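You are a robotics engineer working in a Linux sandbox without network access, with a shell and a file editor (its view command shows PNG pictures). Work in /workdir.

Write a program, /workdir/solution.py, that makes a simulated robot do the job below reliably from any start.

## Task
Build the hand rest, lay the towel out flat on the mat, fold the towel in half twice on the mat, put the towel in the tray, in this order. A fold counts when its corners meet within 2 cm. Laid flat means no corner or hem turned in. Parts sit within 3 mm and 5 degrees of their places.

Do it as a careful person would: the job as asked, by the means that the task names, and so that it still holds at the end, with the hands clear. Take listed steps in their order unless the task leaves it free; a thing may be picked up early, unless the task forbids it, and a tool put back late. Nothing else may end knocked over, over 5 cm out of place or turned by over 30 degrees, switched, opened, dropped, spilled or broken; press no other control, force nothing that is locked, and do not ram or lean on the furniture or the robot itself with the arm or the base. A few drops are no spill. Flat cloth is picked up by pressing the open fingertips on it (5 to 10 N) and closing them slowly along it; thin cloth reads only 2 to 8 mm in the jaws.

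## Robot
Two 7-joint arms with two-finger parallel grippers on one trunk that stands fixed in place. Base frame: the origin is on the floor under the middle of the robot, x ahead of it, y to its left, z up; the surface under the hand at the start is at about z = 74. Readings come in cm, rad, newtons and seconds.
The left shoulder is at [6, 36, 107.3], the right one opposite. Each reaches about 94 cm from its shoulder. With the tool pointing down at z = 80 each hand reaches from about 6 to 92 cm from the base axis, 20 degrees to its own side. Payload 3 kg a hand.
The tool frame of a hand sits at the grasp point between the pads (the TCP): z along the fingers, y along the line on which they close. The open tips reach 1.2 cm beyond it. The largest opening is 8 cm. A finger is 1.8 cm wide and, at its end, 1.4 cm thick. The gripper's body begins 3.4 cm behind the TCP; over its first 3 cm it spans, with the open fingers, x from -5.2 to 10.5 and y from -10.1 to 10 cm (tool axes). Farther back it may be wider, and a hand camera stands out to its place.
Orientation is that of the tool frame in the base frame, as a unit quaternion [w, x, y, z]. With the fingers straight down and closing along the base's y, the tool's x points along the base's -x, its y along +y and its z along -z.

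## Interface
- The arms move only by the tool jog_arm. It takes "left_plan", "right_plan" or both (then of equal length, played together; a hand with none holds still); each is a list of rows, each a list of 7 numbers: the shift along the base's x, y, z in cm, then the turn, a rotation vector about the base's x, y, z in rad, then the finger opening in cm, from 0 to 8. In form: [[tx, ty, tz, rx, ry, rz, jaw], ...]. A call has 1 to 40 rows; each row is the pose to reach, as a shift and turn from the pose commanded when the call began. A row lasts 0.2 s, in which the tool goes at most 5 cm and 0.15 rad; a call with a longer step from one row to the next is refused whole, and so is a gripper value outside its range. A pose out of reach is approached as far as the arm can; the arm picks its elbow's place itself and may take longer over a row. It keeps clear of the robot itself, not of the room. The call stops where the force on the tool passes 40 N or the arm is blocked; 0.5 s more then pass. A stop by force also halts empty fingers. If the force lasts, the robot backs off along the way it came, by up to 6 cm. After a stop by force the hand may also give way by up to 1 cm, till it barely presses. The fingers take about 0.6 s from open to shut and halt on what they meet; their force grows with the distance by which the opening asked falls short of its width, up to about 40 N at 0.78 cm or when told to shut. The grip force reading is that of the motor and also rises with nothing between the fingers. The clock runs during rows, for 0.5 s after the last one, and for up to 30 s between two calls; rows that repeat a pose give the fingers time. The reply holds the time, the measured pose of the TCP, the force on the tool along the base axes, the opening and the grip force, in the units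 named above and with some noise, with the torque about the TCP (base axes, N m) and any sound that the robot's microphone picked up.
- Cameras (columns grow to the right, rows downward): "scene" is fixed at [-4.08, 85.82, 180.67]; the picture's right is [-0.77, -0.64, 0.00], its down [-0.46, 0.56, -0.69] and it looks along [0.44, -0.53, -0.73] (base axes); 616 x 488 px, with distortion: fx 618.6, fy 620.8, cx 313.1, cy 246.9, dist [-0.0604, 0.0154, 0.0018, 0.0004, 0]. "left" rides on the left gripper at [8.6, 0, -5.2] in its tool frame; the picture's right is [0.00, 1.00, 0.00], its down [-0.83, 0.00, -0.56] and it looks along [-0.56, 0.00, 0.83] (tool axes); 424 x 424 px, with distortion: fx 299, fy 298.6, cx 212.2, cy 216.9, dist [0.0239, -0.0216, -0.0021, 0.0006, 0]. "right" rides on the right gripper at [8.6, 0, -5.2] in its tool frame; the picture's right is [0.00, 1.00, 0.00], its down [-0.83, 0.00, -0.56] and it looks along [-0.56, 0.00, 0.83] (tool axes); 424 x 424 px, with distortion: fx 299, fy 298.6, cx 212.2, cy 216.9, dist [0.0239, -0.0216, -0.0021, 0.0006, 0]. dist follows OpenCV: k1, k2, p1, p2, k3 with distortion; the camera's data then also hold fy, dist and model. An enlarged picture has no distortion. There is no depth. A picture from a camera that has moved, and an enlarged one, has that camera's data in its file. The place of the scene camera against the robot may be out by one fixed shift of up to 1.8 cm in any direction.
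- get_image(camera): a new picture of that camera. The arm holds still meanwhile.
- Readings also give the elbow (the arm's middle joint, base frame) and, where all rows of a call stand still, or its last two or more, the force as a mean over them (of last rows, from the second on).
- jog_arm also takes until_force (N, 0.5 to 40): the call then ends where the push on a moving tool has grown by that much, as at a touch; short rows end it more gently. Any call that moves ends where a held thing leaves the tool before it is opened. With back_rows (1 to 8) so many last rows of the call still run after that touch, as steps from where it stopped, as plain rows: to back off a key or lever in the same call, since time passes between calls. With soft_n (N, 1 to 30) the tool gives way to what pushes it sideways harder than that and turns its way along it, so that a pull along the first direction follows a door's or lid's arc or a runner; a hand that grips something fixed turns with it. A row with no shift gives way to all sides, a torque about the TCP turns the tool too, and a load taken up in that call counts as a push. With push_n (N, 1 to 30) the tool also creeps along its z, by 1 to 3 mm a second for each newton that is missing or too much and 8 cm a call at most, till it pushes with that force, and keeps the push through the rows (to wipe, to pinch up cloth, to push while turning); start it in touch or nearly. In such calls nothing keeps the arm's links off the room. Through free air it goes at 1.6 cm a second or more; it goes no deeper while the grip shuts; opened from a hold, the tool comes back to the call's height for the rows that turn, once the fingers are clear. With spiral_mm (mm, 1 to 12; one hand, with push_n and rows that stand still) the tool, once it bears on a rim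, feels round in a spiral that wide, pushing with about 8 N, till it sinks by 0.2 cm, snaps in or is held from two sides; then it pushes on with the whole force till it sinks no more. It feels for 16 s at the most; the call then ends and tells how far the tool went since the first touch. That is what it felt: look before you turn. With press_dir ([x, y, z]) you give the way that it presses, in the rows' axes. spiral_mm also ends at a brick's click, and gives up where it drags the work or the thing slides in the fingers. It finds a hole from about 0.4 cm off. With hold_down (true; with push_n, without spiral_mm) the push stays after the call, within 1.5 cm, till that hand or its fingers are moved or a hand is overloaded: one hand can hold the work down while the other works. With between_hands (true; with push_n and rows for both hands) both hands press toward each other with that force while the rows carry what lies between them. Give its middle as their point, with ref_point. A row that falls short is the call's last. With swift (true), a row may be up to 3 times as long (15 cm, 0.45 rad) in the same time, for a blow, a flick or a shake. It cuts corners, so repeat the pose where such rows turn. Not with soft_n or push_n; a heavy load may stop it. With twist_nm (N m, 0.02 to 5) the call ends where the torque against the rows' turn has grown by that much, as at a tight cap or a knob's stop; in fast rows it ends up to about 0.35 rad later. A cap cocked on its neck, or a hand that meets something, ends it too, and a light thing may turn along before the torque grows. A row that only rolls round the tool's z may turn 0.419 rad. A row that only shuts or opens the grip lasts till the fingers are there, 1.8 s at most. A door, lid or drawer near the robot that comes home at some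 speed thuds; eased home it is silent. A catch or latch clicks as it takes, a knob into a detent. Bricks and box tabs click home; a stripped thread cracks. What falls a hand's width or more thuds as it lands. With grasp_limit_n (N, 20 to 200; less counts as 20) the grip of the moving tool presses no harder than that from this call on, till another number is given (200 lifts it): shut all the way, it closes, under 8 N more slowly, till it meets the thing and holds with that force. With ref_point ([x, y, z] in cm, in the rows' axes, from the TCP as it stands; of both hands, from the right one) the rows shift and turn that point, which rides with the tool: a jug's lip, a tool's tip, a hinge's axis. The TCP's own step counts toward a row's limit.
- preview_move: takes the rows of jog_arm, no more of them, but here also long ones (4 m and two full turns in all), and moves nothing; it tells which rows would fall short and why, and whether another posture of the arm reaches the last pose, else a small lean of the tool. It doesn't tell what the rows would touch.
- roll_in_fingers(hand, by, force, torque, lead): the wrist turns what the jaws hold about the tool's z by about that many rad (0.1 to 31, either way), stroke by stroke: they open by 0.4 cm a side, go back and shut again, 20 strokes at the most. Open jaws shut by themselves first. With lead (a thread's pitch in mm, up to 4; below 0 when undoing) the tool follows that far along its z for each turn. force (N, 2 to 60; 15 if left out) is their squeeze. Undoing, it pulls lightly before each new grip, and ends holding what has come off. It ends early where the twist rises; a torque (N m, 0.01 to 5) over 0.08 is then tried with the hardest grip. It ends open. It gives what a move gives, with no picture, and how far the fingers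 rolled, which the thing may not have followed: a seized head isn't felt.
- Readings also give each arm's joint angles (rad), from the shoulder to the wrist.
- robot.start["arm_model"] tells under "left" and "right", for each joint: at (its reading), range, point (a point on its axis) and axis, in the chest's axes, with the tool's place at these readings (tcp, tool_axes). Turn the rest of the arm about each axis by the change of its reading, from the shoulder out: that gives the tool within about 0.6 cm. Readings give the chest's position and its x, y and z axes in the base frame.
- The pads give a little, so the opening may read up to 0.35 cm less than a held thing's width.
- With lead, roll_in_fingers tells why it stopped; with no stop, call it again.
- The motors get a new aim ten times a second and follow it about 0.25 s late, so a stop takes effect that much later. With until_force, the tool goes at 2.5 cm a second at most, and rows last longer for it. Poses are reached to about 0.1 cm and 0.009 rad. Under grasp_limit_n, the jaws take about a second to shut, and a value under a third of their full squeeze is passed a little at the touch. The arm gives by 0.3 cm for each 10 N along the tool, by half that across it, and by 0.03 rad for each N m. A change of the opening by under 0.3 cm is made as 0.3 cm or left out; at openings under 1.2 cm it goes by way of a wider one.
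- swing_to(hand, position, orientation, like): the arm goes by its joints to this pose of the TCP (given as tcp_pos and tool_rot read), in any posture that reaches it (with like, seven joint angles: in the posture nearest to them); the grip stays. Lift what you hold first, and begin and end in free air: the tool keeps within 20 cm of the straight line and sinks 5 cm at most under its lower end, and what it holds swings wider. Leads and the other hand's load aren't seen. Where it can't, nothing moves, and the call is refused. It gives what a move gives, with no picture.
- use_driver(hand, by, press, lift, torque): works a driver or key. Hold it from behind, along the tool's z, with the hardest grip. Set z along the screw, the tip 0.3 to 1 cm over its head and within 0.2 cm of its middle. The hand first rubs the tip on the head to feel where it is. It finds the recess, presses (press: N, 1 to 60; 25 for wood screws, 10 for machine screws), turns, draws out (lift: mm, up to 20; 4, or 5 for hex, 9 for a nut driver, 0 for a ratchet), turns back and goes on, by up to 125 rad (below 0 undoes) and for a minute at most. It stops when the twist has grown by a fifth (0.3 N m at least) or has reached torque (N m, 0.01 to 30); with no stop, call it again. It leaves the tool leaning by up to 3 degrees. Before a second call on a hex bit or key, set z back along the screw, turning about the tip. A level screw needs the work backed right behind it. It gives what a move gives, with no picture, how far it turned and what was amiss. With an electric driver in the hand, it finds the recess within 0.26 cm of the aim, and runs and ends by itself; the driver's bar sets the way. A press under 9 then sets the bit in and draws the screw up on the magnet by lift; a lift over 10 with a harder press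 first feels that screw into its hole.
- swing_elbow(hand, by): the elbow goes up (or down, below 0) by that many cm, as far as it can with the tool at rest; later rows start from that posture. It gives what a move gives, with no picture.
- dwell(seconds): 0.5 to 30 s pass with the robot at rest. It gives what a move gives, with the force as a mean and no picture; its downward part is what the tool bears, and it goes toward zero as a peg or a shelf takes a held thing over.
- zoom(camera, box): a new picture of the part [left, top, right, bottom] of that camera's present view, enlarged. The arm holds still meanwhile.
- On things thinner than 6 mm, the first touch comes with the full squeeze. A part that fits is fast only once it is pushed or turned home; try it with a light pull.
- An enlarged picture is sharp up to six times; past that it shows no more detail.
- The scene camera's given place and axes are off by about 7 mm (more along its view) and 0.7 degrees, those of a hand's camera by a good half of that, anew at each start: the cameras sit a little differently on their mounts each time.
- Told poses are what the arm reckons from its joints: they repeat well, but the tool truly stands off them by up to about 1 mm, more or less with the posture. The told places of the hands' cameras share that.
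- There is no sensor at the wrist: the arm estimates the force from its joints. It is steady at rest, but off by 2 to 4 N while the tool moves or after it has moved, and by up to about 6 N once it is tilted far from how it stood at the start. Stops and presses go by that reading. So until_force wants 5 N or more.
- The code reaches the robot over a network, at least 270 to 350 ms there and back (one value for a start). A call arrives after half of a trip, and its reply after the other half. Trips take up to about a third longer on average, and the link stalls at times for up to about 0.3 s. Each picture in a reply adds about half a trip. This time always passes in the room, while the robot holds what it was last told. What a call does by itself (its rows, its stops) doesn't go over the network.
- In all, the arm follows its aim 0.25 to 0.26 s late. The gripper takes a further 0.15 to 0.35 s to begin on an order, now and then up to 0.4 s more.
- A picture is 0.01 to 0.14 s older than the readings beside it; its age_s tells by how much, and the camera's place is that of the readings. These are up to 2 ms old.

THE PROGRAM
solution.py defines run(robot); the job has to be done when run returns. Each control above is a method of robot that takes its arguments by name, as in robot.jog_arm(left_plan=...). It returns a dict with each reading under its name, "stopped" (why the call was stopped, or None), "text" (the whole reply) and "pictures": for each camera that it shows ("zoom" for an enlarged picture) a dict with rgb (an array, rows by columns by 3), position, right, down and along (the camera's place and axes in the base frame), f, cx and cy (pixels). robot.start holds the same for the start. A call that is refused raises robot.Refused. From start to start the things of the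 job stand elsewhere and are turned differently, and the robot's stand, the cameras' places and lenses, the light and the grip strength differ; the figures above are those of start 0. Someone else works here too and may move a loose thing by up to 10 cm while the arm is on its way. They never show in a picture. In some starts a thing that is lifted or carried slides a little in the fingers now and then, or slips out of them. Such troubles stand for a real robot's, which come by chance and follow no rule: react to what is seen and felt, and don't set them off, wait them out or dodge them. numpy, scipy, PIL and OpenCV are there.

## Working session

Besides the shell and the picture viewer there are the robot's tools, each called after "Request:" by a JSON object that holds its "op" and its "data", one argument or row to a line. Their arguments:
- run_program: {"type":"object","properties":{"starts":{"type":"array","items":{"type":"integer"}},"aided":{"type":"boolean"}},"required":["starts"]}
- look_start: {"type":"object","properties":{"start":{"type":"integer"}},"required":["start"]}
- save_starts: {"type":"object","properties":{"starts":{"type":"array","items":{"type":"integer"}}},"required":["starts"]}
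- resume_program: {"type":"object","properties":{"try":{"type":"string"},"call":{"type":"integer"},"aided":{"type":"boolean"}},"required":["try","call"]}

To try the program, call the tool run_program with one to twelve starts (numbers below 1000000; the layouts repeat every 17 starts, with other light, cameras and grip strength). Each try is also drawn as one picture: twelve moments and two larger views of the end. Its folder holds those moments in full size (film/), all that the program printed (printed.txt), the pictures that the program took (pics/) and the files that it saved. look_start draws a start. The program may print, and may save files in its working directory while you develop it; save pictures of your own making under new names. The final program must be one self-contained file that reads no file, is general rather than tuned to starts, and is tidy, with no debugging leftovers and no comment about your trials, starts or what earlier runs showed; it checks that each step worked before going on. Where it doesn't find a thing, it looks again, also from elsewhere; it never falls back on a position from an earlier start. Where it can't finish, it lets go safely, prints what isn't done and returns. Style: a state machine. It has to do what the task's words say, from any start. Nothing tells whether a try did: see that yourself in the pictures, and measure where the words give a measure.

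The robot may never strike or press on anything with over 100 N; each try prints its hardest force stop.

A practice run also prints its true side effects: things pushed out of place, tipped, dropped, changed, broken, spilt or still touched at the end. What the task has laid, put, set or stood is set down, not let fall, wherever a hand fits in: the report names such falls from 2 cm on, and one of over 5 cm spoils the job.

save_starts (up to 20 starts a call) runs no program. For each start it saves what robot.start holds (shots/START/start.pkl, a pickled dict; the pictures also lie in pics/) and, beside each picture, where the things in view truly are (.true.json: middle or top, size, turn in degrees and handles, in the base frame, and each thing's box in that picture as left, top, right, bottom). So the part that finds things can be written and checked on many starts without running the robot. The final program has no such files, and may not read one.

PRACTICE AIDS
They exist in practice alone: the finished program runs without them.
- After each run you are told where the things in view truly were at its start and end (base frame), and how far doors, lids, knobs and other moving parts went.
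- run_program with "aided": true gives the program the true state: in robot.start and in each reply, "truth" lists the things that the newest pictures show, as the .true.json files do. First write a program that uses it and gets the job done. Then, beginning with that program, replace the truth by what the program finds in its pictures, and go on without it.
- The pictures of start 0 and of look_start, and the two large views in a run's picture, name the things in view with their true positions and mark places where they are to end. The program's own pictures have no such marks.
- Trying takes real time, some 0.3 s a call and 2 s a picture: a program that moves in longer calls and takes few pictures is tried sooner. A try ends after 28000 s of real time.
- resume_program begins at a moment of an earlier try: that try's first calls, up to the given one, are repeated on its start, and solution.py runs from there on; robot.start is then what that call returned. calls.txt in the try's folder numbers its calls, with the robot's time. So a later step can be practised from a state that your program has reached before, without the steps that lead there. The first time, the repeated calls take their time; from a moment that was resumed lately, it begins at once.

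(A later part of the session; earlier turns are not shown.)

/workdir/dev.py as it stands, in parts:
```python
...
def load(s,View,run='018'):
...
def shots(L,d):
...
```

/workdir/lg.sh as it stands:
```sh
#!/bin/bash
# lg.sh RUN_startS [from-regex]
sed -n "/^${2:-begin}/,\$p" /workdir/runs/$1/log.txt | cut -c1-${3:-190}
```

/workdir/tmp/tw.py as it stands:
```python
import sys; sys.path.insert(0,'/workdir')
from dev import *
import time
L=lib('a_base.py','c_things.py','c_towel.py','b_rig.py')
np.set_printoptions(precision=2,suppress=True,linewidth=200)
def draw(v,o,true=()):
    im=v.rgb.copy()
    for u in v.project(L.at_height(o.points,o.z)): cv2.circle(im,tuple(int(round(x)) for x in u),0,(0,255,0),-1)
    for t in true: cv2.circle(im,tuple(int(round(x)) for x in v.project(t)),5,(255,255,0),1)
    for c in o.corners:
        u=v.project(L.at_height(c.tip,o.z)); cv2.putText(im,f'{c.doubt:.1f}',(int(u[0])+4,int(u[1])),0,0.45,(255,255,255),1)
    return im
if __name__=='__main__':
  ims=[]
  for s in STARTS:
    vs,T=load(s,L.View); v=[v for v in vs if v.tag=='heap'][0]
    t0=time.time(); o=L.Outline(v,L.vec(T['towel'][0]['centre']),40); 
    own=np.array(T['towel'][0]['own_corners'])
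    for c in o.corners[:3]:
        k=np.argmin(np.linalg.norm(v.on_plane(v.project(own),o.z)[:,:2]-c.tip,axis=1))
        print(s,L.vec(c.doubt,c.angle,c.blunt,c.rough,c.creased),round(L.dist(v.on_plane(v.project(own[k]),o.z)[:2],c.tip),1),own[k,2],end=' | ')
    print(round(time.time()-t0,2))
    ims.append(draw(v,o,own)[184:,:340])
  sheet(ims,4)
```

```bash
cd /workdir && ./lg.sh 044_start14 "look_over" 200 | tail -62; cat tmp/sv.py; cat tmp/fv.py
```

```text
  233 corner left [61.64  9.91 74.63] doubt 0.7 err [-0.26  0.11  0.13]
  238 pinched  [56.51 10.05 77.26] ('left', 0.37, 30.2) 
lay_out 238 517.5 q3 0.496 0.169
  240 hang  [ 1.   12.17 12.79  0.34  0.41] True 
look_over 242 540.2 q3 0.606 0.19
  247 outline area 797 open 0.88 len  sides [27.57 30.12 24.14 27.94] (d1.0 e0.3) (d2.1 e1.2) (d3.7 e1.2)
  247 pair   (np.float64(3.9), True) 
take_pair 247 548.8 q3 0.171 0.195
  250 corner left [39.86 25.48 74.63] doubt 0.9 err [-0.04 -0.12  0.03]
  254 weak   ('left', 0.34, 8.3) 
  255 firm   ('left', 0.34, 8.4) 
  256 pinched  [41.74 23.44 77.07] ('left', 0.34, 8.1) 
  258 corner right [40.07 -1.87 75.83] doubt 3.1 err [-0.73  0.03  1.33]
  263 pinched  [41.93  0.13 76.97] ('right', 0.44, 29.4) 
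lay_out 263 583.3 q3 2.419 0.082
  265 hang  [-1.   11.66 11.96  0.34  0.44] True 
look_over 267 601.9 q3 1.211 0.269
  272 outline area 884 open 1.0 len  sides [28.9  29.38 29.7  28.66] (d0.7 e0.2) (d1.0 e0.1) (d1.1 e0.1)
      own [[66.8, -7.7, 74.5], [37.9, -6.7, 74.5], [36.7, 21.7, 74.8], [66.3, 21.9, 74.5]]
  272 pair   (np.float64(2.4), True) 
take_pair 272 611.5 q3 0.035 0.265
  275 corner left [66.04 21.82 74.73] doubt 0.9 err [-0.26 -0.08  0.23]
  280 pinched  [64.23 19.81 76.87] ('left', 0.44, 30.4) 
  282 corner right [66.72 -7.45 74.83] doubt 0.7 err [-0.08  0.15  0.33]
  286 weak   ('right', 0.41, 8.1) 
  287 firm   ('right', 0.41, 8.2) 
  288 pinched  [64.91 -5.38 76.88] ('right', 0.41, 7.9) 
lay_out 288 646.7 q3 0.485 0.188
  290 hang  [ 1.   12.5  13.21  0.44  0.41] False 
look_over 292 664.0 q3 0.492 0.136
  297 outline area 887 open 1.0 len  sides [29.03 29.24 29.28 29.42] (d0.8 e0.1) (d1.0 e0.2) (d1.2 e0.1) (d1.2 e0.1)
      own [[67.0, -6.6, 74.5], [37.9, -5.9, 74.5], [38.1, 23.6, 74.6], [67.4, 22.8, 74.5]]
fold_once 297 673.0 q3 0.066 0.15
  302 weak   ('left', 0.54, 7.7) 
  303 firm   ('left', 0.54, 7.2) 
  304 pinched  [64.53 20.49 76.87] ('left', 0.54, 7.8) 
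  309 pinched  [64.26 -3.95 76.85] ('right', 0.41, 30.0) 
check_once 311 720.3 q3 0.017 -1.478
  318 outline area 457 open 0.52 len  sides [14.77 30.39 14.37 30.13] (d0.9 e0.1) (d0.9 e0.3) (d1.0 e14.1) (d1.1 e14.5)
      own [[37.5, -5.2, 76.2], [37.8, -5.9, 74.5], [38.1, 23.6, 74.6], [38.6, 24.0, 76.0]]
  321 stack once l 0 (0.5 -0.4) max 0.6 seen 0.8 way (0.1 -0.3) err (0.0 0.0)
  324 stack once r 0 (-0.3 0.7) max 0.8 seen 1.2 way (0.5 -0.1) err (-0.2 0.2)
  331 stack once r 1 (-0.0 0.5) max 0.5 seen 0.8 way (0.2 0.1) err (-0.2 0.1)
fold_twice 331 760.5 q3 -0.426 0.791
  333 outline area 456 open 0.52 len  sides [14.6  30.26 14.41 30.28] (d0.8 e0.1) (d0.8 e0.2) (d0.8 e14.5) (d1.0 e14.3)
  338 pinched  [44.86 -2.94 77.28] ('right', 0.78, 28.7) 
check_twice 340 784.5 q3 -0.426 0.279
  343 outline area 240 open 0.27 len  sides [14.8  14.75 14.2  15.31] (d1.0 e18.3) (d1.0 e14.1) (d1.7 e11.1) (d3.1 e0.2)
      own [[41.7, 23.6, 75.6], [38.2, 22.4, 78.5], [38.1, 23.6, 74.5], [38.5, 24.0, 75.9]]
  346 stack twice l 0 (0.4 -0.4) (3.6 0.0) (0.1 1.2) max 3.7 seen 1.3 way (0.0 -0.9) err (0.0 -0.5)
  353 stack twice l 1 (0.4 -0.4) (3.8 0.1) (0.2 0.5) max 3.8 seen 1.0 way (0.1 -0.5) err (-0.2 -0.2)
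stow 353 803.6 q3 -0.424 0.515
  355 found tray [ 50.46 -23.94  74.    -0.  ]  err [-0.04  0.06  0.  ] 89.8 tilt 0
  357 outline area 239 open 0.27 len  sides [14.8  14.65 15.2  14.59] (d0.9 e18.0) (d0.9 e14.6) (d1.1 e11.0) (d1.9 e0.1)
  362 pinched  [44.99 12.68 77.68] ('right', 1.43, 27.1) 
check_stowed 364 845.5 q3 -0.424 0.351
  367 found tray [ 50.47 -23.91  74.    -0.  ]  err [-0.03  0.09  0.  ] 89.8 tilt 0
  369 outline area 233 open 0.26 len  sides [14.68 14.78 15.1  14.24] (d1.0 e11.9) (d1.2 e14.3) (d1.4 e18.6) (d2.1 e0.1)
      own [[46.1, -17.2, 75.8], [43.5, -18.1, 78.8], [43.4, -17.3, 74.9], [43.7, -16.9, 76.0]]
  369 tray  [-0.02  0.08] 8.14 
  372 stack stowed l 0 (0.3 -0.4) (2.7 -0.1) (0.1 0.8) max 2.8 seen 1.2 way (0.0 0.0) err (-0.0 -0.1)
END None 372 854 be lo li tr re lt tp lo lo tp lo lo tp lo lo fo co ft ct st cs
import sys; sys.path.insert(0,'/workdir'); sys.path.insert(0,'/workdir/tmp')
from tw import *
# sv.py cols size run:n,n,n ... : plain pictures by call number (nearest)
cols=int(sys.argv[1]); size=int(sys.argv[2]); ims=[]
for a in sys.argv[3:]:
    run,ns=a.split(':'); S=shots(L,run)
    for n in map(int,ns.split(',')):
        s=min(S,key=lambda s:abs(s['n']-n)); im=cv2.resize(pic(s['file'])['rgb'],(size,size),interpolation=cv2.INTER_AREA)
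        cv2.putText(im,f"{run[9:]}:{s['n']} {s['state']}",(3,14),0,0.5,(255,255,0),1); ims.append(im)
sheet(ims,cols)
import sys; sys.path.insert(0,'/workdir'); sys.path.insert(0,'/workdir/tmp')
from tw import *
# fv.py cols size states run... : crops round the towel
cols=int(sys.argv[1]); size=int(sys.argv[2]); states=sys.argv[3].split(','); ims=[]
for run in sys.argv[4:]:
    S=shots(L,run)
    for i,s in enumerate(S):
        if s['state'] in states and (i+1==len(S) or S[i+1]['state']!=s['state']):
            v=s.view(); t=[t for t in s['truth'] or [] if t['name']=='towel'][0]
            c=np.array(t['corners']); u=v.project(c); m=(u.min(0)+u.max(0))/2; h=np.ptp(u,axis=0).max()/2+14; k=size/(2*h)
            im=cv2.warpAffine(v.rgb,np.array([[k,0,size/2-k*m[0]],[0,k,size/2-k*m[1]]]),(size,size),flags=cv2.INTER_CUBIC)
            for p in v.project(np.array(t['own_corners'])): cv2.circle(im,tuple(int(x) for x in (p-m)*k+size/2),2,(0,255,0),-1)
            cv2.putText(im,f"{run[9:]}:{s['n']} {s['state'][6:]}",(3,14),0,0.5,(255,255,0),1); ims.append(im)
sheet(ims,cols)
```

```bash
cd /workdir && python3 tmp/sv.py 3 500 044_start14:331,343,346,353,369,372
```

```text
(no output)
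```

View /workdir/tmp/a.png

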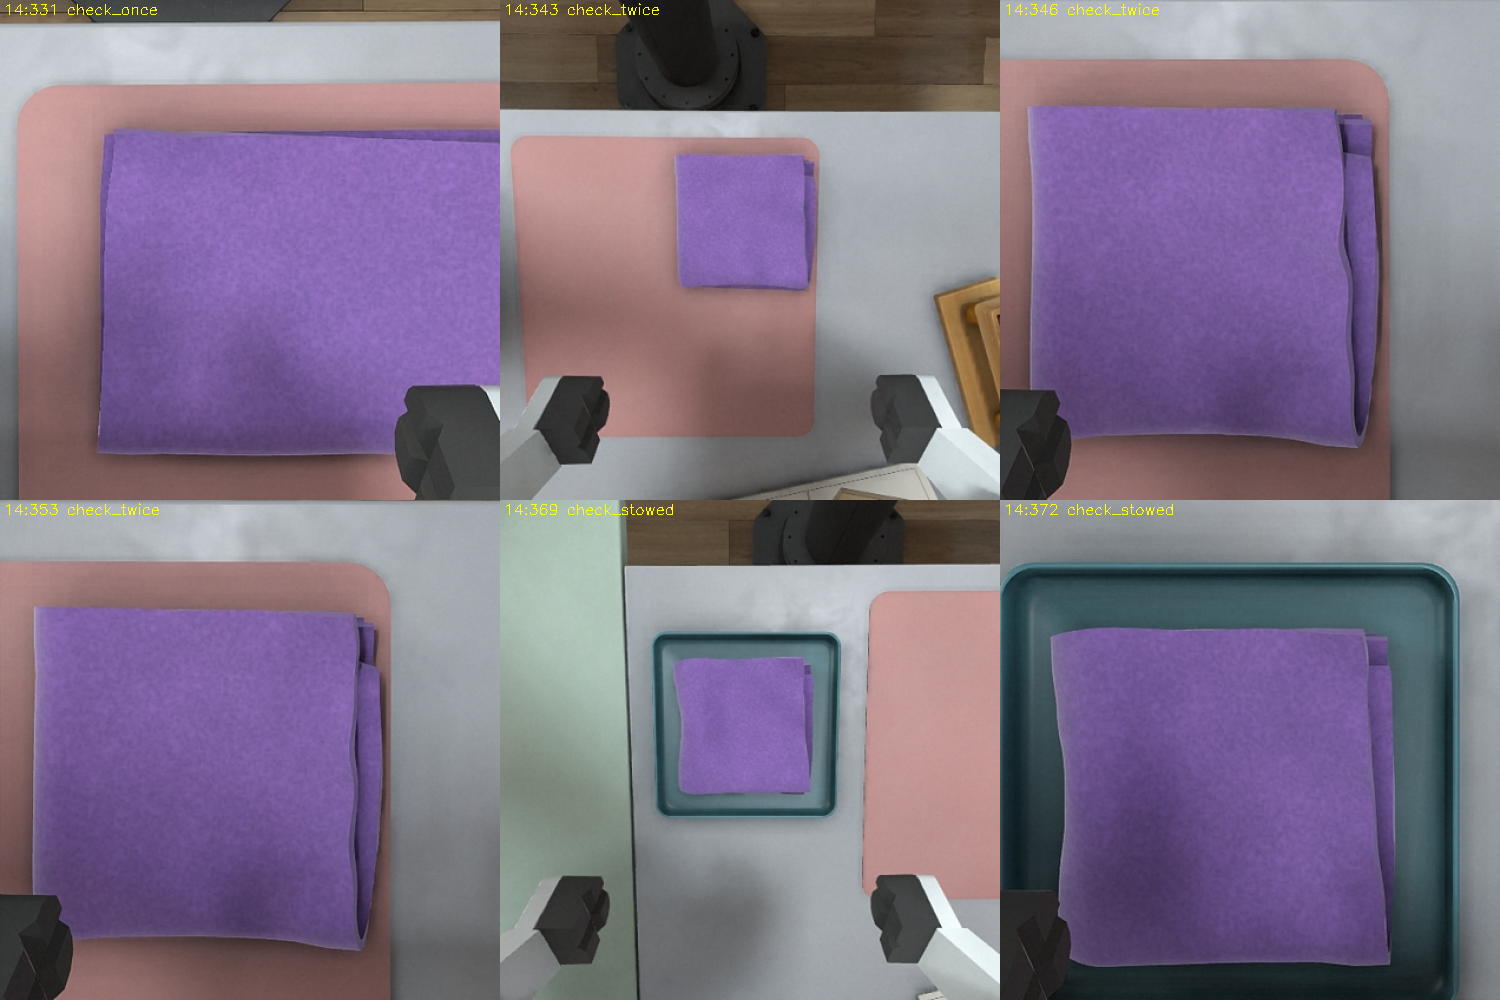

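```bash
cd /workdir && for r in runs/044_start*; do echo "== ${r##*_start}"; awk '/^[a-z_]+ [0-9]+/{st=$1} /own/{ if (st ~ /check/) print st, $0}' $r/log.txt | sed 's/  */ /g; s/own//' | cut -c1-130; done; cat runs/044_start14/printed.txt | head -30; tail -5 runs/044_start14/calls.txt
```

```text
== 0
check_once  [[38.3, -6.2, 74.5], [38.2, 23.3, 74.5], [38.1, 23.5, 75.3], [37.1, -5.9, 75.5]]
check_twice  [[38.4, 22.5, 76.3], [38.2, 23.3, 74.5], [38.1, 23.5, 75.1], [37.7, 23.3, 75.7]]
check_stowed  [[38.6, -18.8, 76.6], [38.9, -18.3, 74.7], [38.8, -18.1, 75.3], [38.5, -17.9, 75.8]]
== 1
check_once  [[38.5, 14.3, 74.5], [40.1, 15.6, 75.9], [37.2, -13.4, 75.5], [38.7, -14.9, 74.5]]
check_twice  [[38.5, 14.3, 74.5], [39.3, 15.0, 75.6], [38.6, 14.2, 75.8], [39.4, 13.9, 76.8]]
check_stowed  [[39.2, -27.6, 74.7], [39.7, -27.1, 75.6], [39.1, -27.6, 75.9], [39.5, -28.2, 77.2]]
== 13
check_once  [[37.4, 21.4, 75.2], [38.4, -8.1, 76.1], [38.4, -8.7, 74.6], [37.4, 21.1, 74.6]]
check_twice  [[37.3, 21.4, 75.1], [36.8, 20.5, 75.6], [36.9, 19.8, 76.2], [37.4, 21.1, 74.5]]
check_stowed  [[40.8, -17.2, 75.3], [40.6, -18.0, 75.9], [40.6, -19.0, 76.4], [40.7, -17.3, 74.7]]
check_once  [[38.2, 21.7, 75.0], [37.8, 21.1, 74.5], [38.9, -8.6, 74.5], [38.5, -7.2, 76.2]]
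check_twice  [[38.2, 21.7, 75.0], [37.8, 21.1, 74.5], [38.0, 20.7, 76.7], [37.8, 21.7, 75.5]]
check_stowed  [[40.8, -18.2, 75.2], [40.5, -18.4, 74.7], [40.3, -18.9, 77.0], [40.4, -18.0, 75.6]]
== 14
check_once  [[37.5, -5.2, 76.2], [37.8, -5.9, 74.5], [38.1, 23.6, 74.6], [38.6, 24.0, 76.0]]
check_twice  [[41.7, 23.6, 75.6], [38.2, 22.4, 78.5], [38.1, 23.6, 74.5], [38.5, 24.0, 75.9]]
check_stowed  [[46.1, -17.2, 75.8], [43.5, -18.1, 78.8], [43.4, -17.3, 74.9], [43.7, -16.9, 76.0]]
== 2
check_once  [[32.4, 8.5, 75.1], [31.5, -20.5, 75.6], [32.0, -21.2, 74.5], [32.5, 8.1, 74.6]]
check_twice  [[32.4, 8.5, 75.1], [31.9, 8.1, 75.6], [32.3, 7.2, 76.5], [32.5, 8.1, 74.5]]
check_stowed  [[34.8, -31.1, 75.3], [34.2, -31.4, 75.8], [34.2, -32.0, 76.5], [35.0, -31.4, 74.8]]
== 3
check_once  [[37.2, -5.9, 76.4], [37.0, -6.9, 74.5], [38.2, 22.5, 74.5], [38.7, 23.0, 76.1]]
check_twice  [[38.3, 23.0, 75.5], [38.1, 21.4, 77.0], [38.2, 22.5, 74.5], [38.5, 23.0, 75.0]]
check_stowed  [[44.0, -15.5, 75.8], [43.8, -16.9, 77.3], [43.6, -15.6, 74.7], [44.3, -15.3, 75.3]]
== 4
check_once  [[39.8, 23.0, 75.4], [38.1, -6.1, 76.0], [38.8, -7.4, 74.5], [38.6, 22.1, 74.5]]
check_twice  [[39.2, 22.7, 75.1], [38.5, 22.0, 75.2], [39.7, 21.6, 76.6], [38.5, 22.1, 74.5]]
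check_stowed  [[38.6, -18.8, 75.2], [38.0, -18.7, 75.6], [38.0, -19.6, 76.8], [38.2, -19.0, 74.7]]
== 5
check_once  [[36.4, -5.5, 75.3], [37.2, -6.4, 74.5], [37.3, 22.8, 74.5], [38.1, 23.4, 76.0]]
check_twice  [[37.9, 23.1, 75.7], [37.5, 21.6, 77.1], [37.3, 22.8, 74.5], [37.9, 23.4, 75.0]]
check_stowed  [[42.5, -17.5, 75.9], [42.0, -18.7, 77.3], [42.6, -17.5, 74.7], [43.2, -17.0, 75.2]]
check_once  [[38.4, 22.6, 74.8], [38.4, -7.1, 74.8], [37.6, -6.6, 75.4], [38.4, 23.0, 76.1]]
check_twice  [[38.4, 22.6, 74.7], [38.1, 19.8, 76.2], [37.8, 22.1, 75.9], [38.1, 23.0, 75.5]]
check_once  [[38.0, -5.4, 74.5], [38.3, 24.4, 74.5], [38.8, 24.7, 75.0], [37.4, -4.0, 75.9]]
check_twice  [[38.7, 23.6, 76.6], [38.3, 24.4, 74.5], [38.8, 24.7, 75.0], [38.2, 24.2, 75.4]]
check_stowed  [[42.5, -17.9, 76.6], [42.8, -16.4, 74.7], [43.3, -16.3, 75.3], [42.5, -17.1, 75.6]]
check_once  [[37.0, -6.2, 74.5], [37.0, 23.2, 74.8], [37.1, 23.5, 75.3], [36.8, -5.5, 76.1]]
check_twice  [[36.9, 22.2, 76.7], [36.9, 23.2, 74.6], [37.2, 23.6, 75.1], [36.5, 23.0, 75.5]]
== 6
check_once  [[33.5, 3.5, 75.2], [32.4, -25.8, 75.9], [33.7, -26.8, 75.0], [33.3, 3.0, 74.7]]
check_twice  [[33.4, 3.6, 75.0], [33.1, 3.3, 75.5], [34.1, 2.8, 76.3], [33.3, 3.0, 74.5]]
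check_stowed  [[41.2, -34.7, 75.2], [40.7, -34.7, 75.7], [40.7, -35.6, 76.4], [41.0, -35.0, 74.7]]
== 7
check_once  [[38.1, 8.6, 74.7], [38.6, 9.1, 76.4], [37.3, -20.1, 75.2], [38.6, -21.1, 74.5]]
check_twice  [[38.1, 8.6, 74.6], [38.2, 9.2, 75.6], [38.2, 8.6, 76.1], [38.7, 8.2, 77.0]]
check_stowed  [[38.3, -32.0, 74.9], [38.5, -31.4, 75.8], [38.4, -32.4, 76.3], [38.8, -33.2, 77.2]]
== 8
check_once  [[33.8, 9.2, 74.5], [34.1, 9.6, 76.4], [32.0, -19.5, 75.6], [32.8, -20.3, 74.5]]
check_twice  [[33.8, 9.2, 74.5], [33.6, 9.8, 75.2], [33.7, 9.9, 75.8], [34.1, 8.7, 76.6]]
check_stowed  [[36.4, -32.9, 74.7], [36.2, -32.8, 75.4], [36.0, -32.7, 76.0], [35.9, -33.7, 76.8]]
== 9
check_once  [[32.2, 7.1, 74.6], [32.8, 7.9, 76.1], [31.2, -21.3, 75.8], [32.3, -22.1, 74.5]]
check_twice  [[32.2, 7.1, 74.6], [32.4, 8.0, 75.1], [32.4, 7.7, 75.8], [32.6, 6.3, 77.2]]
check_stowed  [[35.5, -30.7, 74.8], [36.0, -30.4, 75.3], [36.0, -30.4, 75.9], [35.8, -32.1, 77.5]]
370 852.2 s jog_arm
371 853.6 s jog_arm
372 853.9 s zoom
373 855.2 s jog_arm
374 857.9 s jog_arm
```

```bash
cd /workdir && python3 - <<'E'
import json
s=json.load(open('runs/044_start14/shots.json'))
print(json.dumps([t for t in s[-1]['truth'] if t['name']=='towel'][0]))
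E
cat tmp/tw.py | head -40; cat exp/h0.py
```

```text
{"name": "towel", "centre": [50.4, -24.1, 75.8], "corners": [[43.7, -16.9, 76.0], [43.5, -31.9, 75.3], [57.7, -31.4, 75.8], [58.2, -17.4, 74.8]], "top_z": 78.8, "own_corners": [[46.1, -17.2, 75.8], [43.5, -18.1, 78.8], [43.4, -17.3, 74.9], [43.7, -16.9, 76.0]], "lies_open": 0.26}
import sys; sys.path.insert(0,'/workdir')
from dev import *
import time
L=lib('a_base.py','c_things.py','c_towel.py','b_rig.py')
np.set_printoptions(precision=2,suppress=True,linewidth=200)
def draw(v,o,true=()):
    im=v.rgb.copy()
    for u in v.project(L.at_height(o.points,o.z)): cv2.circle(im,tuple(int(round(x)) for x in u),0,(0,255,0),-1)
    for t in true: cv2.circle(im,tuple(int(round(x)) for x in v.project(t)),5,(255,255,0),1)
    for c in o.corners:
        u=v.project(L.at_height(c.tip,o.z)); cv2.putText(im,f'{c.doubt:.1f}',(int(u[0])+4,int(u[1])),0,0.45,(255,255,255),1)
    return im
if __name__=='__main__':
  ims=[]
  for s in STARTS:
    vs,T=load(s,L.View); v=[v for v in vs if v.tag=='heap'][0]
    t0=time.time(); o=L.Outline(v,L.vec(T['towel'][0]['centre']),40); 
    own=np.array(T['towel'][0]['own_corners'])
    for c in o.corners[:3]:
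        k=np.argmin(np.linalg.norm(v.on_plane(v.project(own),o.z)[:,:2]-c.tip,axis=1))
        print(s,L.vec(c.doubt,c.angle,c.blunt,c.rough,c.creased),round(L.dist(v.on_plane(v.project(own[k]),o.z)[:2],c.tip),1),own[k,2],end=' | ')
    print(round(time.time()-t0,2))
    ims.append(draw(v,o,own)[184:,:340])
  sheet(ims,4)
def own(D): return np.array(D.towel()['own_corners'])
def setup(robot,mat,tray):
    bench=Bench(robot); bench.mat=vec(mat,74,0); rig=bench.rig; D=Dev(rig); f=Folder(bench); f.tray=vec(tray[:2],74,tray[2]); f.towel=bench.on_mat(-8,0); f.note=D.tnote
    whole=dict(rgb=np.zeros((424,424,3)),f=299.,cx=212.,cy=216.); robot.start['pictures']=dict(left=whole,right=whole)
    return bench,rig,D,f
class Lab:
    def __init__(s,D,ids): s.D=D; s.rig=D.rig; s.ids=ids; s.last=own(D)[ids]
    def see(s):
        s.rig.look('right'); C=own(s.D)[s.ids]; d=C-s.last; s.last=C
        return ' '.join('(%.1f %.1f)'%(p[0],p[1]) for p in d)+' | '+' '.join('(%.1f %.1f %.1f)'%tuple(p-C[0]) for p in C[1:])
    def drag(s,k,off,shift,floor,h=None,up=None,jaw=0.0,yaw=0.0,step=0.5):
        rig=s.rig; p=vec(s.last[k,:2]+off,floor+TIP)
        rig.travel(3.0,right=[(p+8*UP,tool_rot(yaw),jaw),(p+3.5*UP,)]); F0=rig.force('right'); z0=None
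        if h is None:
            rig.lower('right',p[2],6); z0=round(rig.pos('right')[2]-p[2],2); p=rig.pos('right')+up*UP
        else: p=p+h*UP
        rig.travel(0.5,right=[(p,),(p,)]); F=rig.force('right')-F0; z=rig.pos('right')[2]-floor-TIP
        q=p+vec(shift,0); st=rig.follow({'right':[(q,),(q,)]},step); F2=rig.force('right')-F0
        rig.travel(1.0,right=[(q+UP,),(q+5*UP,)])
        print(f'c{k+1} off{off} by{shift} z0={z0} z={z:.2f} Fz={F[2]:.1f} F2={F2.round(0)}',s.see(),st or '')
    def rel(s):
        s.rig.look('right'); C=own(s.D)[s.ids]; s.last=C
        q=s.quad(); a=unit(q[1]-q[0]+q[2]-q[3]+across(q[1]-q[2])+across(q[0]-q[3])); A=np.array([a,across(a)])
        return (C[1:,:2]-C[0,:2])@A.T
    def quad(s):
        c=np.array(s.D.towel()['corners'])[:,:2]; m=c.mean(0); return np.array(sorted(c,key=lambda p:bearing(p-m)))
    def show(s,tag,before=None):
        r=s.rel(); P=np.vstack([[0,0],r]); f=lambda R:' '.join('(%.1f %.1f)'%tuple(p) for p in R)
        print(tag,f(r),'max %.1f'%max(dist(a,b) for a in P for b in P),'' if before is None else 'd '+f(r-before),file=getattr(s,'out',None),flush=True); return r
    def transfer(s,f,k,pinch,goal,zfloor,z0,lay=((7.6,14),(-2.4,4.6),(-4.4,2.6)),opening=5.5):
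        rig,hand=s.rig,'right'; rig.rise(hand,CRUISE); rig.go(hand,jaw=8.0)
        q=[c.tip for c in f.overview(hand).quad()]; a,b=q[k],q[(k+1)%4]; edge,inward=(a+b)/2,across(unit(b-a))
        yaw=min((bearing(inward)+face*math.pi/2 for face in (1,-1)),key=lambda y:abs(wrap(y-0.8)))
        f.pinch_edge(hand,vec(edge,z0+4*LAYER),inward,yaw,pinch); w=rig.width(hand)
        start,swing=rig.pos(hand),wrap(goal[2]-bearing(inward),math.pi/2)
        back,floor=vec(heading(bearing(inward)+swing),0),vec(goal[:2],zfloor)
        lifting=[(start+vec(inward*x,z),) for x,z in ((1.5,3.5),(8,11),(10,18))]
        f.carry(1.5,**{hand:lifting+[(floor+9.5*back+20*UP,tool_rot(yaw+swing))]})
        f.carry(1.5,**{hand:[(floor+x*back+z*UP,) for x,z in lay]})
        f.towel=vec(goal[:2]); f.let_go(HANDS,opening); return w
    def tighten(s,f):
        for _ in range(2):
            r=s.rel(); way=(r[0]*0.25+vec(0,0.15))-r[2]
            if np.linalg.norm(way)<0.4: break
            rig=s.rig; p=vec(s.last[3,:2]+(2.5,4),MAT_TOP+TIP); rig.travel(3.0,right=[(p+8*UP,tool_rot(),0.0),(p+3.5*UP,)])
            rig.lower('right',p[2],6); p=rig.pos('right')+0.12*UP; q=p+vec(way,0); rig.travel(0.5,right=[(p,),(q,),(q,),(q+UP,)]); rig.go('right',q+6*UP)
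    def edge(s,tray):
        """left edge y (tray frame) near the near end, and rightmost y"""
        rig=s.rig; rig.rise('right',CRUISE); rig.go('right',jaw=8.0)
        v=rig.look_at('right',vec(tray[:2],75.5),30,around=vec(tray[:2],75.5)+box((-11,11),(-11,11),(0,)))
        o=Outline(v,vec(tray[:2]),14,TRAY_FLOOR+1.1); P=place(at_height(o.points,74),invert(vec(tray[:2],74,tray[2])))
        x0=P[:,0].min(); near=P[(P[:,0]>x0+1.5)&(P[:,0]<x0+4)]; far=P[(P[:,0]>x0+10)&(P[:,0]<x0+13)]
        print('  edges x0 %.1f near %.1f %.1f far %.1f %.1f'%(x0,near[:,1].min(),near[:,1].max(),far[:,1].min(),far[:,1].max()),file=getattr(s,'out',None))
        return x0,near[:,1].min(),near[:,1].max()
    def shove(s,tray,x,y0,y1,h=0.5):
        rig=s.rig; T=vec(tray[:2],TRAY_FLOOR+TIP+h,tray[2]); p,q=place(vec(x,y0,0),T),place(vec(x,y1,0),T)
        rig.travel(3.0,right=[(p+9*UP,tool_rot(tray[2]+math.pi/2),0.0),(p+3.5*UP,)])
        if rig.lower('right',p[2],6): print('touched',rig.pos('right')-p)
        rig.travel(0.5,right=[(q,),(q,),(q+(p-q)*0.5,)]); rig.go('right',rig.pos('right')+6*UP,step=2.0)
    def grab(s,f,pinch,share=0.5,z0=MAT_TOP):
        rig,hand=s.rig,'right'; rig.rise(hand,CRUISE); rig.go(hand,jaw=8.0)
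        q=[c.tip for c in f.overview(hand).quad()]; a,b=q[0],q[1]; edge,inward=a+(b-a)*share,across(unit(b-a))
        yaw=min((bearing(inward)+face*math.pi/2 for face in (1,-1)),key=lambda y:abs(wrap(y-0.8)))
        f.pinch_edge(hand,vec(edge,z0+4*LAYER),inward,yaw,pinch); print('  w',rig.width(hand),rig.squeeze(hand),file=getattr(s,'out',None)); return inward,yaw
    def side(s,p):
        s.rig.look_at('left',vec(p[:2],76),22,0.0,1.15,vec(p[:2],76.5)+box((0,),(-7,7),(-3,4)))
    def stow(s,f,pinch,goal,zfloor,z0=MAT_TOP,share=0.5,high=2.6,side=0.0,opening=5.5,lean=0.0,steps=4,end=-4.4):
        rig,hand=s.rig,'right'
        inward,yaw=s.grab(f,pinch,share,z0)
        start,swing=rig.pos(hand),wrap(goal[2]-bearing(inward),math.pi/2)
        b=heading(bearing(inward)+swing); back=vec(b,0); floor=vec(goal[:2],zfloor)+vec(across(b),0)*(0.5-share)*15
        R=lambda k,sw=swing: leaning(b,lean*k)@tool_rot(yaw+sw)
        lifting=[(start+vec(inward*x,z),R(k,0)) for x,z,k in ((1.5,3.5,0.2),(8,11,0.8),(10,18,1))]
        f.carry(1.5,**{hand:lifting+[(floor+9.5*back+20*UP,R(1))]})
        f.carry(1.5,**{hand:[(floor+x*back+z*UP,R(k)) for x,z,k in ((7.6,14,1),(end+2,high+2,0.2),(end,high,0))]})
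        pos,w=rig.pos(hand),rig.width(hand); del f.holding[hand]
        at=lambda j: pos-side*back*(j-w)/2
        way=[(at(j),None,j) for j in (*np.linspace(w+0.4,opening,steps),opening,opening)]
        rig.travel(3.0,right=way+[(at(opening)+2*UP,),(at(opening)+12*UP,)]); f.towel=vec(goal[:2])
    def slide(s,f,pinch,goal,zfloor,z0=MAT_TOP,share=0.5,high=3.0,side=0.7,opening=6.5,lean=0.0,steps=4,end=-4.0,top=6.0):
        rig,hand=s.rig,'right'
        inward,yaw=s.grab(f,pinch,share,z0)
        start,swing=rig.pos(hand),wrap(goal[2]-bearing(inward),math.pi/2)
        b=heading(bearing(inward)+swing); back=vec(b,0); floor=vec(goal[:2],zfloor)+vec(across(b),0)*(0.5-share)*15
        R=lambda k,sw=swing: leaning(b,lean*k)@tool_rot(yaw+sw)
        f.carry(1.5,**{hand:[(vec(start[:2],zfloor+top),R(1,0)),(floor+11*back+top*UP,R(1)),(floor+(end-0.8)*back+top*UP,),(floor+end*back+high*UP,R(0))]})
        pos,w=rig.pos(hand),rig.width(hand); del f.holding[hand]
        at=lambda j: pos-side*back*(j-w)/2
        way=[(at(j),None,j) for j in (*np.linspace(w+0.4,opening,steps),opening,opening)]
        rig.travel(3.0,right=way+[(at(opening)+2*UP,),(at(opening)+12*UP,)]); f.towel=vec(goal[:2])
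    def loop(s,f,pinch,goal,z0=MAT_TOP,zf=MAT_TOP,top=6.0,high=3.0,opening=5.5,side=0.7,k=2,share=0.5):
        rig,hand=s.rig,'right'; rig.rise(hand,CRUISE); rig.go(hand,jaw=8.0)
        q=[c.tip for c in f.overview(hand).quad()]; a,b=q[k],q[(k+1)%4]; edge,inward=a+(b-a)*share,across(unit(b-a))
        yaw=min((bearing(inward)+face*math.pi/2 for face in (1,-1)),key=lambda y:abs(wrap(y-0.8)))
        f.pinch_edge(hand,vec(edge,z0+4*LAYER),inward,yaw,pinch); w=rig.width(hand); rig.look(hand)
        start=rig.pos(hand); back=vec(inward,0); end=start-back*goal
        f.carry(1.5,**{hand:[(vec(start[:2],zf+top),),(vec(end[:2],zf+top),),(vec(end[:2],zf+high)+0.8*back,)]})
        pos=rig.pos(hand); del f.holding[hand]
        at=lambda j: pos-side*back*(j-w)/2
        way=[(at(j),None,j) for j in (*np.linspace(w+0.4,opening,4),opening,opening)]
        rig.travel(3.0,right=way+[(at(opening)+2*UP,),(at(opening)+12*UP,)]); f.towel=pos[:2]+5*inward; return w
```

```bash
cd /workdir && cat > tmp/hz.py <<'E'
import json,sys,glob,numpy as np
for r in sorted(glob.glob(f'/workdir/runs/{sys.argv[1]}_start*')):
    S=json.load(open(r+'/shots.json')); ids=None; out=[]; last=None
    for s in S:
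        t=[t for t in s['truth'] or [] if t['name']=='towel']
        if not t: continue
        t=t[0]; o=np.array(t['own_corners'])
        if s['state']=='look_over' and t['lies_open']>0.9:
            rr=o[:,:2]-o[:,:2].mean(0); ids=[int(np.argmax(rr@w)) for w in ((-1,1),(1,1),(1,-1),(-1,-1))]
        if s['state'].startswith('check') and ids:
            z=' '.join('%.1f'%(v-74.5) for v in o[ids][:,2])
            if z!=last: out.append(f"{s['n']}{s['state'][6]}[{z}]")
            last=z
    print(r.split('_start')[1],' '.join(out))
E
python3 tmp/hz.py 044
```

```text
0 303o[0.0 0.8 1.0 0.0] 316o[0.0 0.8 0.9 0.0] 328t[0.0 0.6 1.2 1.8] 338t[0.0 0.6 1.2 2.2] 354s[0.2 0.8 1.3 2.1]
1 395o[0.0 1.4 1.0 0.0] 427t[0.0 1.1 1.3 2.3] 437t[0.0 1.1 1.4 2.7] 453s[0.2 1.1 1.4 2.7]
13 321o[0.1 0.7 1.6 0.1] 339t[0.0 0.6 1.1 1.7] 349t[0.0 0.6 1.1 1.8] 363s[0.2 0.8 1.4 1.9] 436o[0.0 0.5 1.7 0.0] 449o[0.0 0.6 1.6 0.0] 461t[0.0 0.5 1.0 2.2] 471t[0.0 0.5 1.0 2.4] 485s[0.2 0.7 1.1 2.5]
14 318o[0.1 1.5 1.7 0.0] 331o[0.1 1.5 1.6 0.0] 343t[0.0 1.4 1.1 4.0] 353t[0.0 1.3 1.1 3.8] 367s[0.4 1.5 1.3 4.3]
2 468o[0.1 0.6 1.1 0.0] 486t[0.0 0.6 1.1 2.0] 496t[0.1 0.6 1.1 1.9] 512s[0.3 0.8 1.3 2.0]
3 318o[0.0 1.6 1.9 0.0] 337t[0.0 0.5 1.0 2.5] 347t[0.0 0.4 1.0 2.6] 363s[0.2 0.8 1.3 2.8]
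4 441o[0.0 0.9 1.5 0.0] 451o[0.0 0.8 1.5 0.0] 467t[0.0 0.6 0.7 2.1] 477t[0.0 0.6 0.6 2.3] 491s[0.2 0.7 1.1 2.3]
5 320o[0.0 1.5 0.8 0.0] 346t[0.0 0.5 1.2 2.6] 356t[0.0 0.4 1.1 2.6] 377s[0.2 0.7 1.4 2.8] 450o[0.3 1.6 0.9 0.3] 470t[0.2 1.0 1.4 1.7] 480t[0.1 0.8 1.3 1.8] 555o[0.0 0.5 1.4 0.0] 581t[0.0 0.5 0.9 2.1] 591t[0.0 0.4 0.9 2.2] 607s[0.2 0.8 1.1 2.1] 702o[0.3 0.8 1.6 0.0] 720t[0.1 0.6 1.0 2.2] 730t[0.1 0.6 1.1 2.3]
6 383o[0.2 0.7 1.4 0.5] 410t[0.0 0.5 1.0 1.8] 420t[0.0 0.5 1.0 1.7] 436s[0.2 0.7 1.2 1.9]
7 423o[0.2 1.9 0.7 0.0] 448t[0.1 1.1 1.6 2.5] 458t[0.1 1.0 1.5 2.7] 474s[0.4 1.3 1.8 2.7]
8 299o[0.0 1.9 1.1 0.0] 317t[0.0 0.7 1.3 2.1] 343s[0.2 0.9 1.5 2.3]
9 328o[0.1 1.6 1.3 0.0] 353t[0.1 0.6 1.3 2.7] 363t[0.1 0.6 1.2 2.8] 377s[0.3 0.8 1.4 3.0]
```

```bash
cd /workdir && python3 tmp/sv.py 4 400 044_start3:340,368 044_start9:356,382 044_start5:349,382,473,612 044_start13:342,368 044_start7:451,479; ./lg.sh 044_start5 "check_twice" 170 | grep -vE "weak|firm" | sed -n 1,12p; ./lg.sh 044_start5 "check_twice" 170 | grep -vE "weak|firm" | tail -12
```

```text
check_twice 343 774.2 q3 -0.019 -0.26
  346 outline area 229 open 0.26 len  sides [14.58 14.46 14.03 15.26] (d1.0 e14.0) (d1.0 e20.3) (d1.3 e13.9) (d1.7 e0.1)
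      own [[37.9, 23.1, 75.7], [37.5, 21.6, 77.1], [37.3, 22.8, 74.5], [37.9, 23.4, 75.0]]
  349 stack twice l 0 (0.6 -0.6) (0.6 -0.3) (0.2 1.2) max 1.8 seen 1.5 way (0.2 -0.8) err (-0.1 -0.3)
  356 stack twice l 1 (0.7 -0.8) (0.6 -0.6) (0.3 0.8) max 1.6 seen 1.6 way (0.2 -0.5) err (-0.2 -0.2)
  363 stack twice l 2 (0.7 -0.8) (0.6 -0.6) (0.3 0.6) max 1.5 seen 1.4 way (0.1 -0.5) err (-0.1 -0.1)
stow 363 806.6 q3 -0.021 -0.108
  365 found tray [ 49.74 -24.43  74.    -0.07]  err [ 0.04 -0.03  0.  ] -89.7 tilt 0
  367 outline area 230 open 0.26 len  sides [14.73 14.45 14.14 15.18] (d0.9 e14.2) (d1.1 e14.2) (d1.1 e20.6) (d1.7 e0.1)
  372 pinched  [44.52 11.91 77.52] ('right', 1.43, 22.4) 
check_stowed 374 849.8 q3 -0.023 -0.574
  377 found tray [ 49.72 -24.45  74.    -0.07]  err [ 0.02 -0.05  0.  ] -89.8 tilt 0
  710 outline area 449 open 0.51 len  sides [14.79 29.99 14.59 29.61] (d0.7 e0.2) (d0.8 e14.7) (d0.9 e14.4) (d1.2 e0.1)
  715 pinched  [44.08 -3.12 77.12] ('right', 1.03, 25.4) 
check_twice 717 1706.7 q3 -0.344 0.086
  720 outline area 233 open 0.26 len  sides [14.96 14.49 15.29 14.51] (d0.8 e20.4) (d1.1 e14.6) (d1.3 e14.0) (d1.8 e0.1)
      own [[36.9, 22.2, 76.7], [36.9, 23.2, 74.6], [37.2, 23.6, 75.1], [36.5, 23.0, 75.5]]
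  723 stack twice l 0 (0.3 -0.4) (-0.4 0.2) (-0.0 1.0) max 1.4 seen 1.2 way (0.2 -0.6) err (0.1 -0.2)
  730 stack twice l 1 (0.3 -0.4) (-0.4 0.2) (-0.0 0.6) max 1.0 seen 1.0 way (0.2 -0.2) err (0.0 -0.2)
stow 730 1726.8 q3 -0.344 0.271
  732 found tray [ 49.72 -24.43  74.    -0.06]  err [ 0.02 -0.03  0.  ] -89.7 tilt 0
  734 outline area 231 open 0.26 len  sides [14.83 14.31 15.42 14.62] (d0.7 e20.5) (d0.9 e14.7) (d1.0 e14.5) (d1.7 e0.1)
  739 pinched  [44.08 12.31 77.54] ('right', 1.7, 26.1) 
END UNFINISHED 741 1773 be lo li tr re lt tp lo lo tp lo lo fo co ft ct st cs un li tr re lt tp lo lo fo co ft ct un li tr re lt tp lo lo fo co ft ct st cs un li tr re lt
```

View /workdir/tmp/a.png

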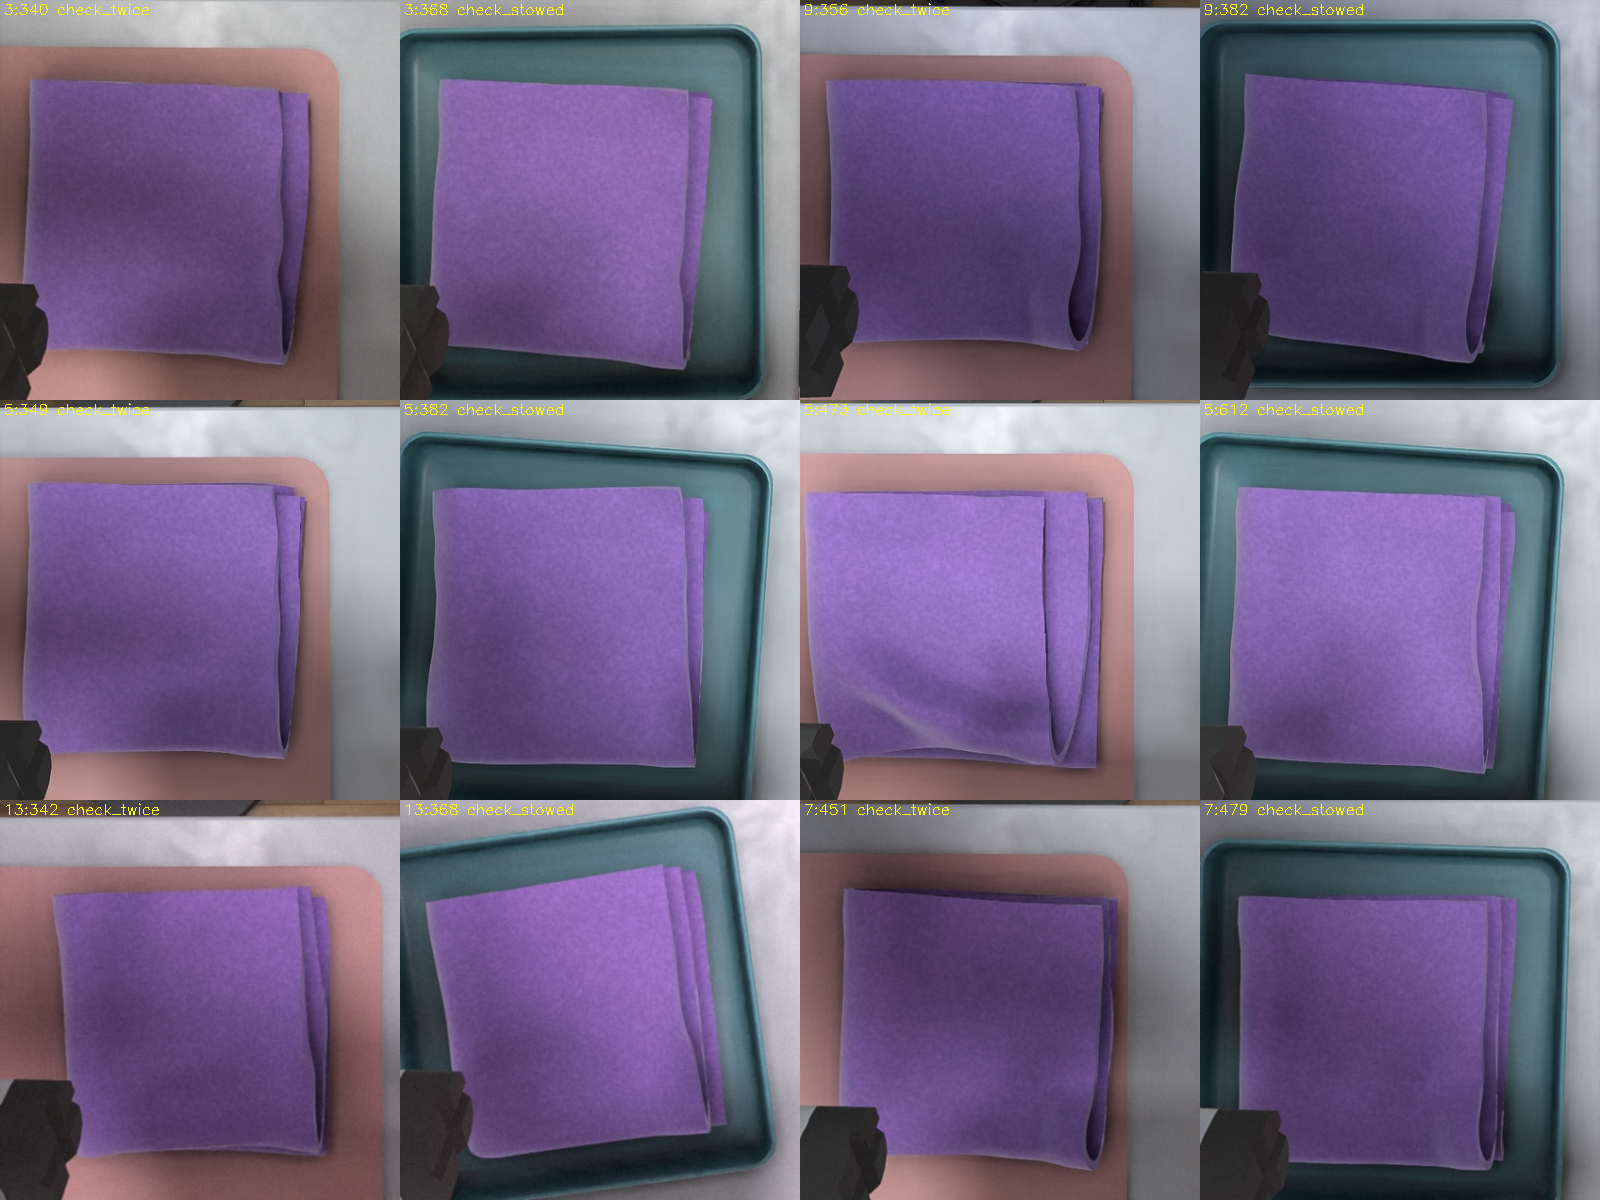

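```bash
cd /workdir && for r in runs/044_start*; do awk -v R=${r##*_start} '/^[a-z_]+ [0-9]+/{st=$1} /stack twice/{a=$6" "$7" "$8" "$9" "$10" "$11} /pinched/{if(st=="stow"){p=$(NF-1)" "$NF}; if(st=="fold_twice"){q=$(NF-1)" "$NF}} /stack stowed/{print R, "f2",q, "|", a, "| stow",p,"|", $6,$7,$8,$9,$10,$11}' $r/log.txt; done; ls runs | sed 's/_start.*//' | uniq -c | tail -20 | tr '\n' ' '; cat > tmp/f2scan.py <<'E'
import json,sys,glob,numpy as np
for r in sorted(glob.glob('/workdir/runs/0[234]*_start*')):
    try: S=json.load(open(r+'/shots.json'))
    except Exception: continue
    prev=None; out=[]
    for s in S:
        t=[t for t in s.get('truth') or [] if t['name']=='towel']
        if t and s['state']=='check_twice' and prev=='fold_twice':
            o=np.array(t[0]['own_corners']); o=o[np.argsort(o[:,2])]
            out.append(' '.join('(%.1f %.1f %.1f)'%tuple(p-o[0]) for p in o[1:]))
        prev=s['state']
    for x in out: print(r[14:],x)
E
python3 tmp/f2scan.py
```

```text
0 f2 0.94, 36.8) | (-0.1 -0.2) (-0.5 -0.1) (-0.2 0.4) | stow 1.68, 28.5) | (-0.1 -0.2) (-0.4 -0.4) (-0.3 0.5)
1 f2 0.92, 26.8) | (0.8 -0.7) (0.0 0.0) (0.5 0.3) | stow 1.43, 26.8) | (0.5 -0.5) (-0.1 -0.0) (0.3 0.6)
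13 f2 1.01, 24.5) | (0.1 -0.6) (-0.3 -0.2) (-0.2 0.4) | stow 1.01, 25.8) | (0.1 -0.1) (-0.2 0.7) (-0.3 1.7)
13 f2 0.9, 28.0) | (0.4 -0.7) (0.0 -0.8) (0.1 0.2) | stow 1.68, 24.8) | (0.3 -0.1) (-0.0 -0.4) (-0.3 0.5)
14 f2 0.78, 28.7) | (0.4 -0.4) (3.8 0.1) (0.2 0.5) | stow 1.43, 27.1) | (0.3 -0.4) (2.7 -0.1) (0.1 0.8)
2 f2 1.05, 20.9) | (-0.1 -0.5) (-0.6 -0.0) (-0.3 0.3) | stow 1.84, 20.2) | (-0.2 -0.3) (-0.8 0.0) (-0.8 0.6)
3 f2 0.7, 12.4) | (0.4 -0.9) (0.1 -0.9) (0.0 0.5) | stow 1.06, 19.3) | (0.7 -0.3) (0.4 -0.1) (0.3 1.3)
4 f2 0.71, 12.0) | (0.6 -0.7) (-0.2 -0.1) (0.1 0.2) | stow 1.33, 27.4) | (0.4 -0.2) (-0.2 -0.3) (-0.2 0.6)
5 f2 1.05, 24.0) | (0.7 -0.8) (0.6 -0.6) (0.3 0.6) | stow 1.43, 22.4) | (0.6 -0.5) (-0.1 0.0) (-0.6 1.2)
5 f2 0.73, 11.2) | (0.4 -0.6) (-0.3 -0.1) (-0.1 0.2) | stow 1.0, 23.0) | (0.5 -0.1) (-0.3 0.7) (-0.2 1.5)
6 f2 0.64, 18.8) | (0.1 -0.6) (-0.3 -0.4) (-0.2 0.2) | stow 1.34, 34.9) | (0.2 -0.3) (-0.3 -0.3) (-0.2 0.6)
7 f2 0.96, 29.7) | (0.1 -0.6) (-0.0 -0.1) (0.1 0.3) | stow 1.0, 28.4) | (0.2 -0.6) (0.1 0.4) (0.5 1.2)
8 f2 0.86, 31.7) | (-0.2 -0.6) (-0.2 -0.8) (-0.2 0.4) | stow 1.43, 31.4) | (-0.2 -0.1) (-0.4 -0.2) (-0.5 0.8)
9 f2 0.8, 41.6) | (0.3 -1.1) (0.2 -0.8) (0.3 0.4) | stow 0.95, 37.1) | (0.5 -0.3) (0.5 -0.3) (0.4 1.4)
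      1 025       1 026      12 027       1 028       1 029       1 030      12 031       1 032      12 033       1 034       1 035       1 036       1 037       1 038       1 039       1 040       1 041       1 042       1 043      12 044 044_start0 (-0.1 0.2 0.6) (-0.5 0.0 1.2) (0.2 -0.8 1.8)
044_start1 (0.8 0.7 1.1) (0.1 -0.1 1.3) (0.9 -0.4 2.3)
044_start13 (-0.1 0.3 0.6) (-0.6 -0.6 1.1) (-0.5 -1.3 1.7)
044_start13 (0.4 0.6 0.5) (0.0 0.6 1.0) (0.2 -0.4 2.2)
044_start14 (3.6 0.0 1.1) (0.4 0.4 1.4) (0.1 -1.2 4.0)
044_start2 (-0.1 0.4 0.6) (-0.6 0.0 1.1) (-0.2 -0.9 2.0)
044_start3 (0.3 0.5 0.5) (0.1 0.5 1.0) (-0.1 -1.1 2.5)
044_start4 (0.7 0.6 0.6) (0.0 -0.1 0.7) (1.2 -0.5 2.1)
044_start5 (0.6 0.6 0.5) (0.6 0.3 1.2) (0.2 -1.2 2.6)
044_start5 (-0.3 0.4 0.8) (-0.6 -0.5 1.2) (-0.3 -2.8 1.5)
044_start5 (0.5 0.3 0.5) (-0.1 -0.2 0.9) (0.4 -0.8 2.1)
044_start5 (0.3 0.4 0.5) (-0.4 -0.2 0.9) (0.0 -1.0 2.1)
044_start6 (0.1 0.6 0.5) (-0.2 0.3 1.0) (0.8 -0.2 1.8)
044_start7 (0.1 0.6 1.0) (0.1 0.0 1.5) (0.6 -0.4 2.4)
044_start8 (-0.2 0.6 0.7) (-0.1 0.7 1.3) (0.3 -0.5 2.1)
044_start9 (0.2 0.9 0.5) (0.2 0.6 1.2) (0.4 -0.8 2.6)
```

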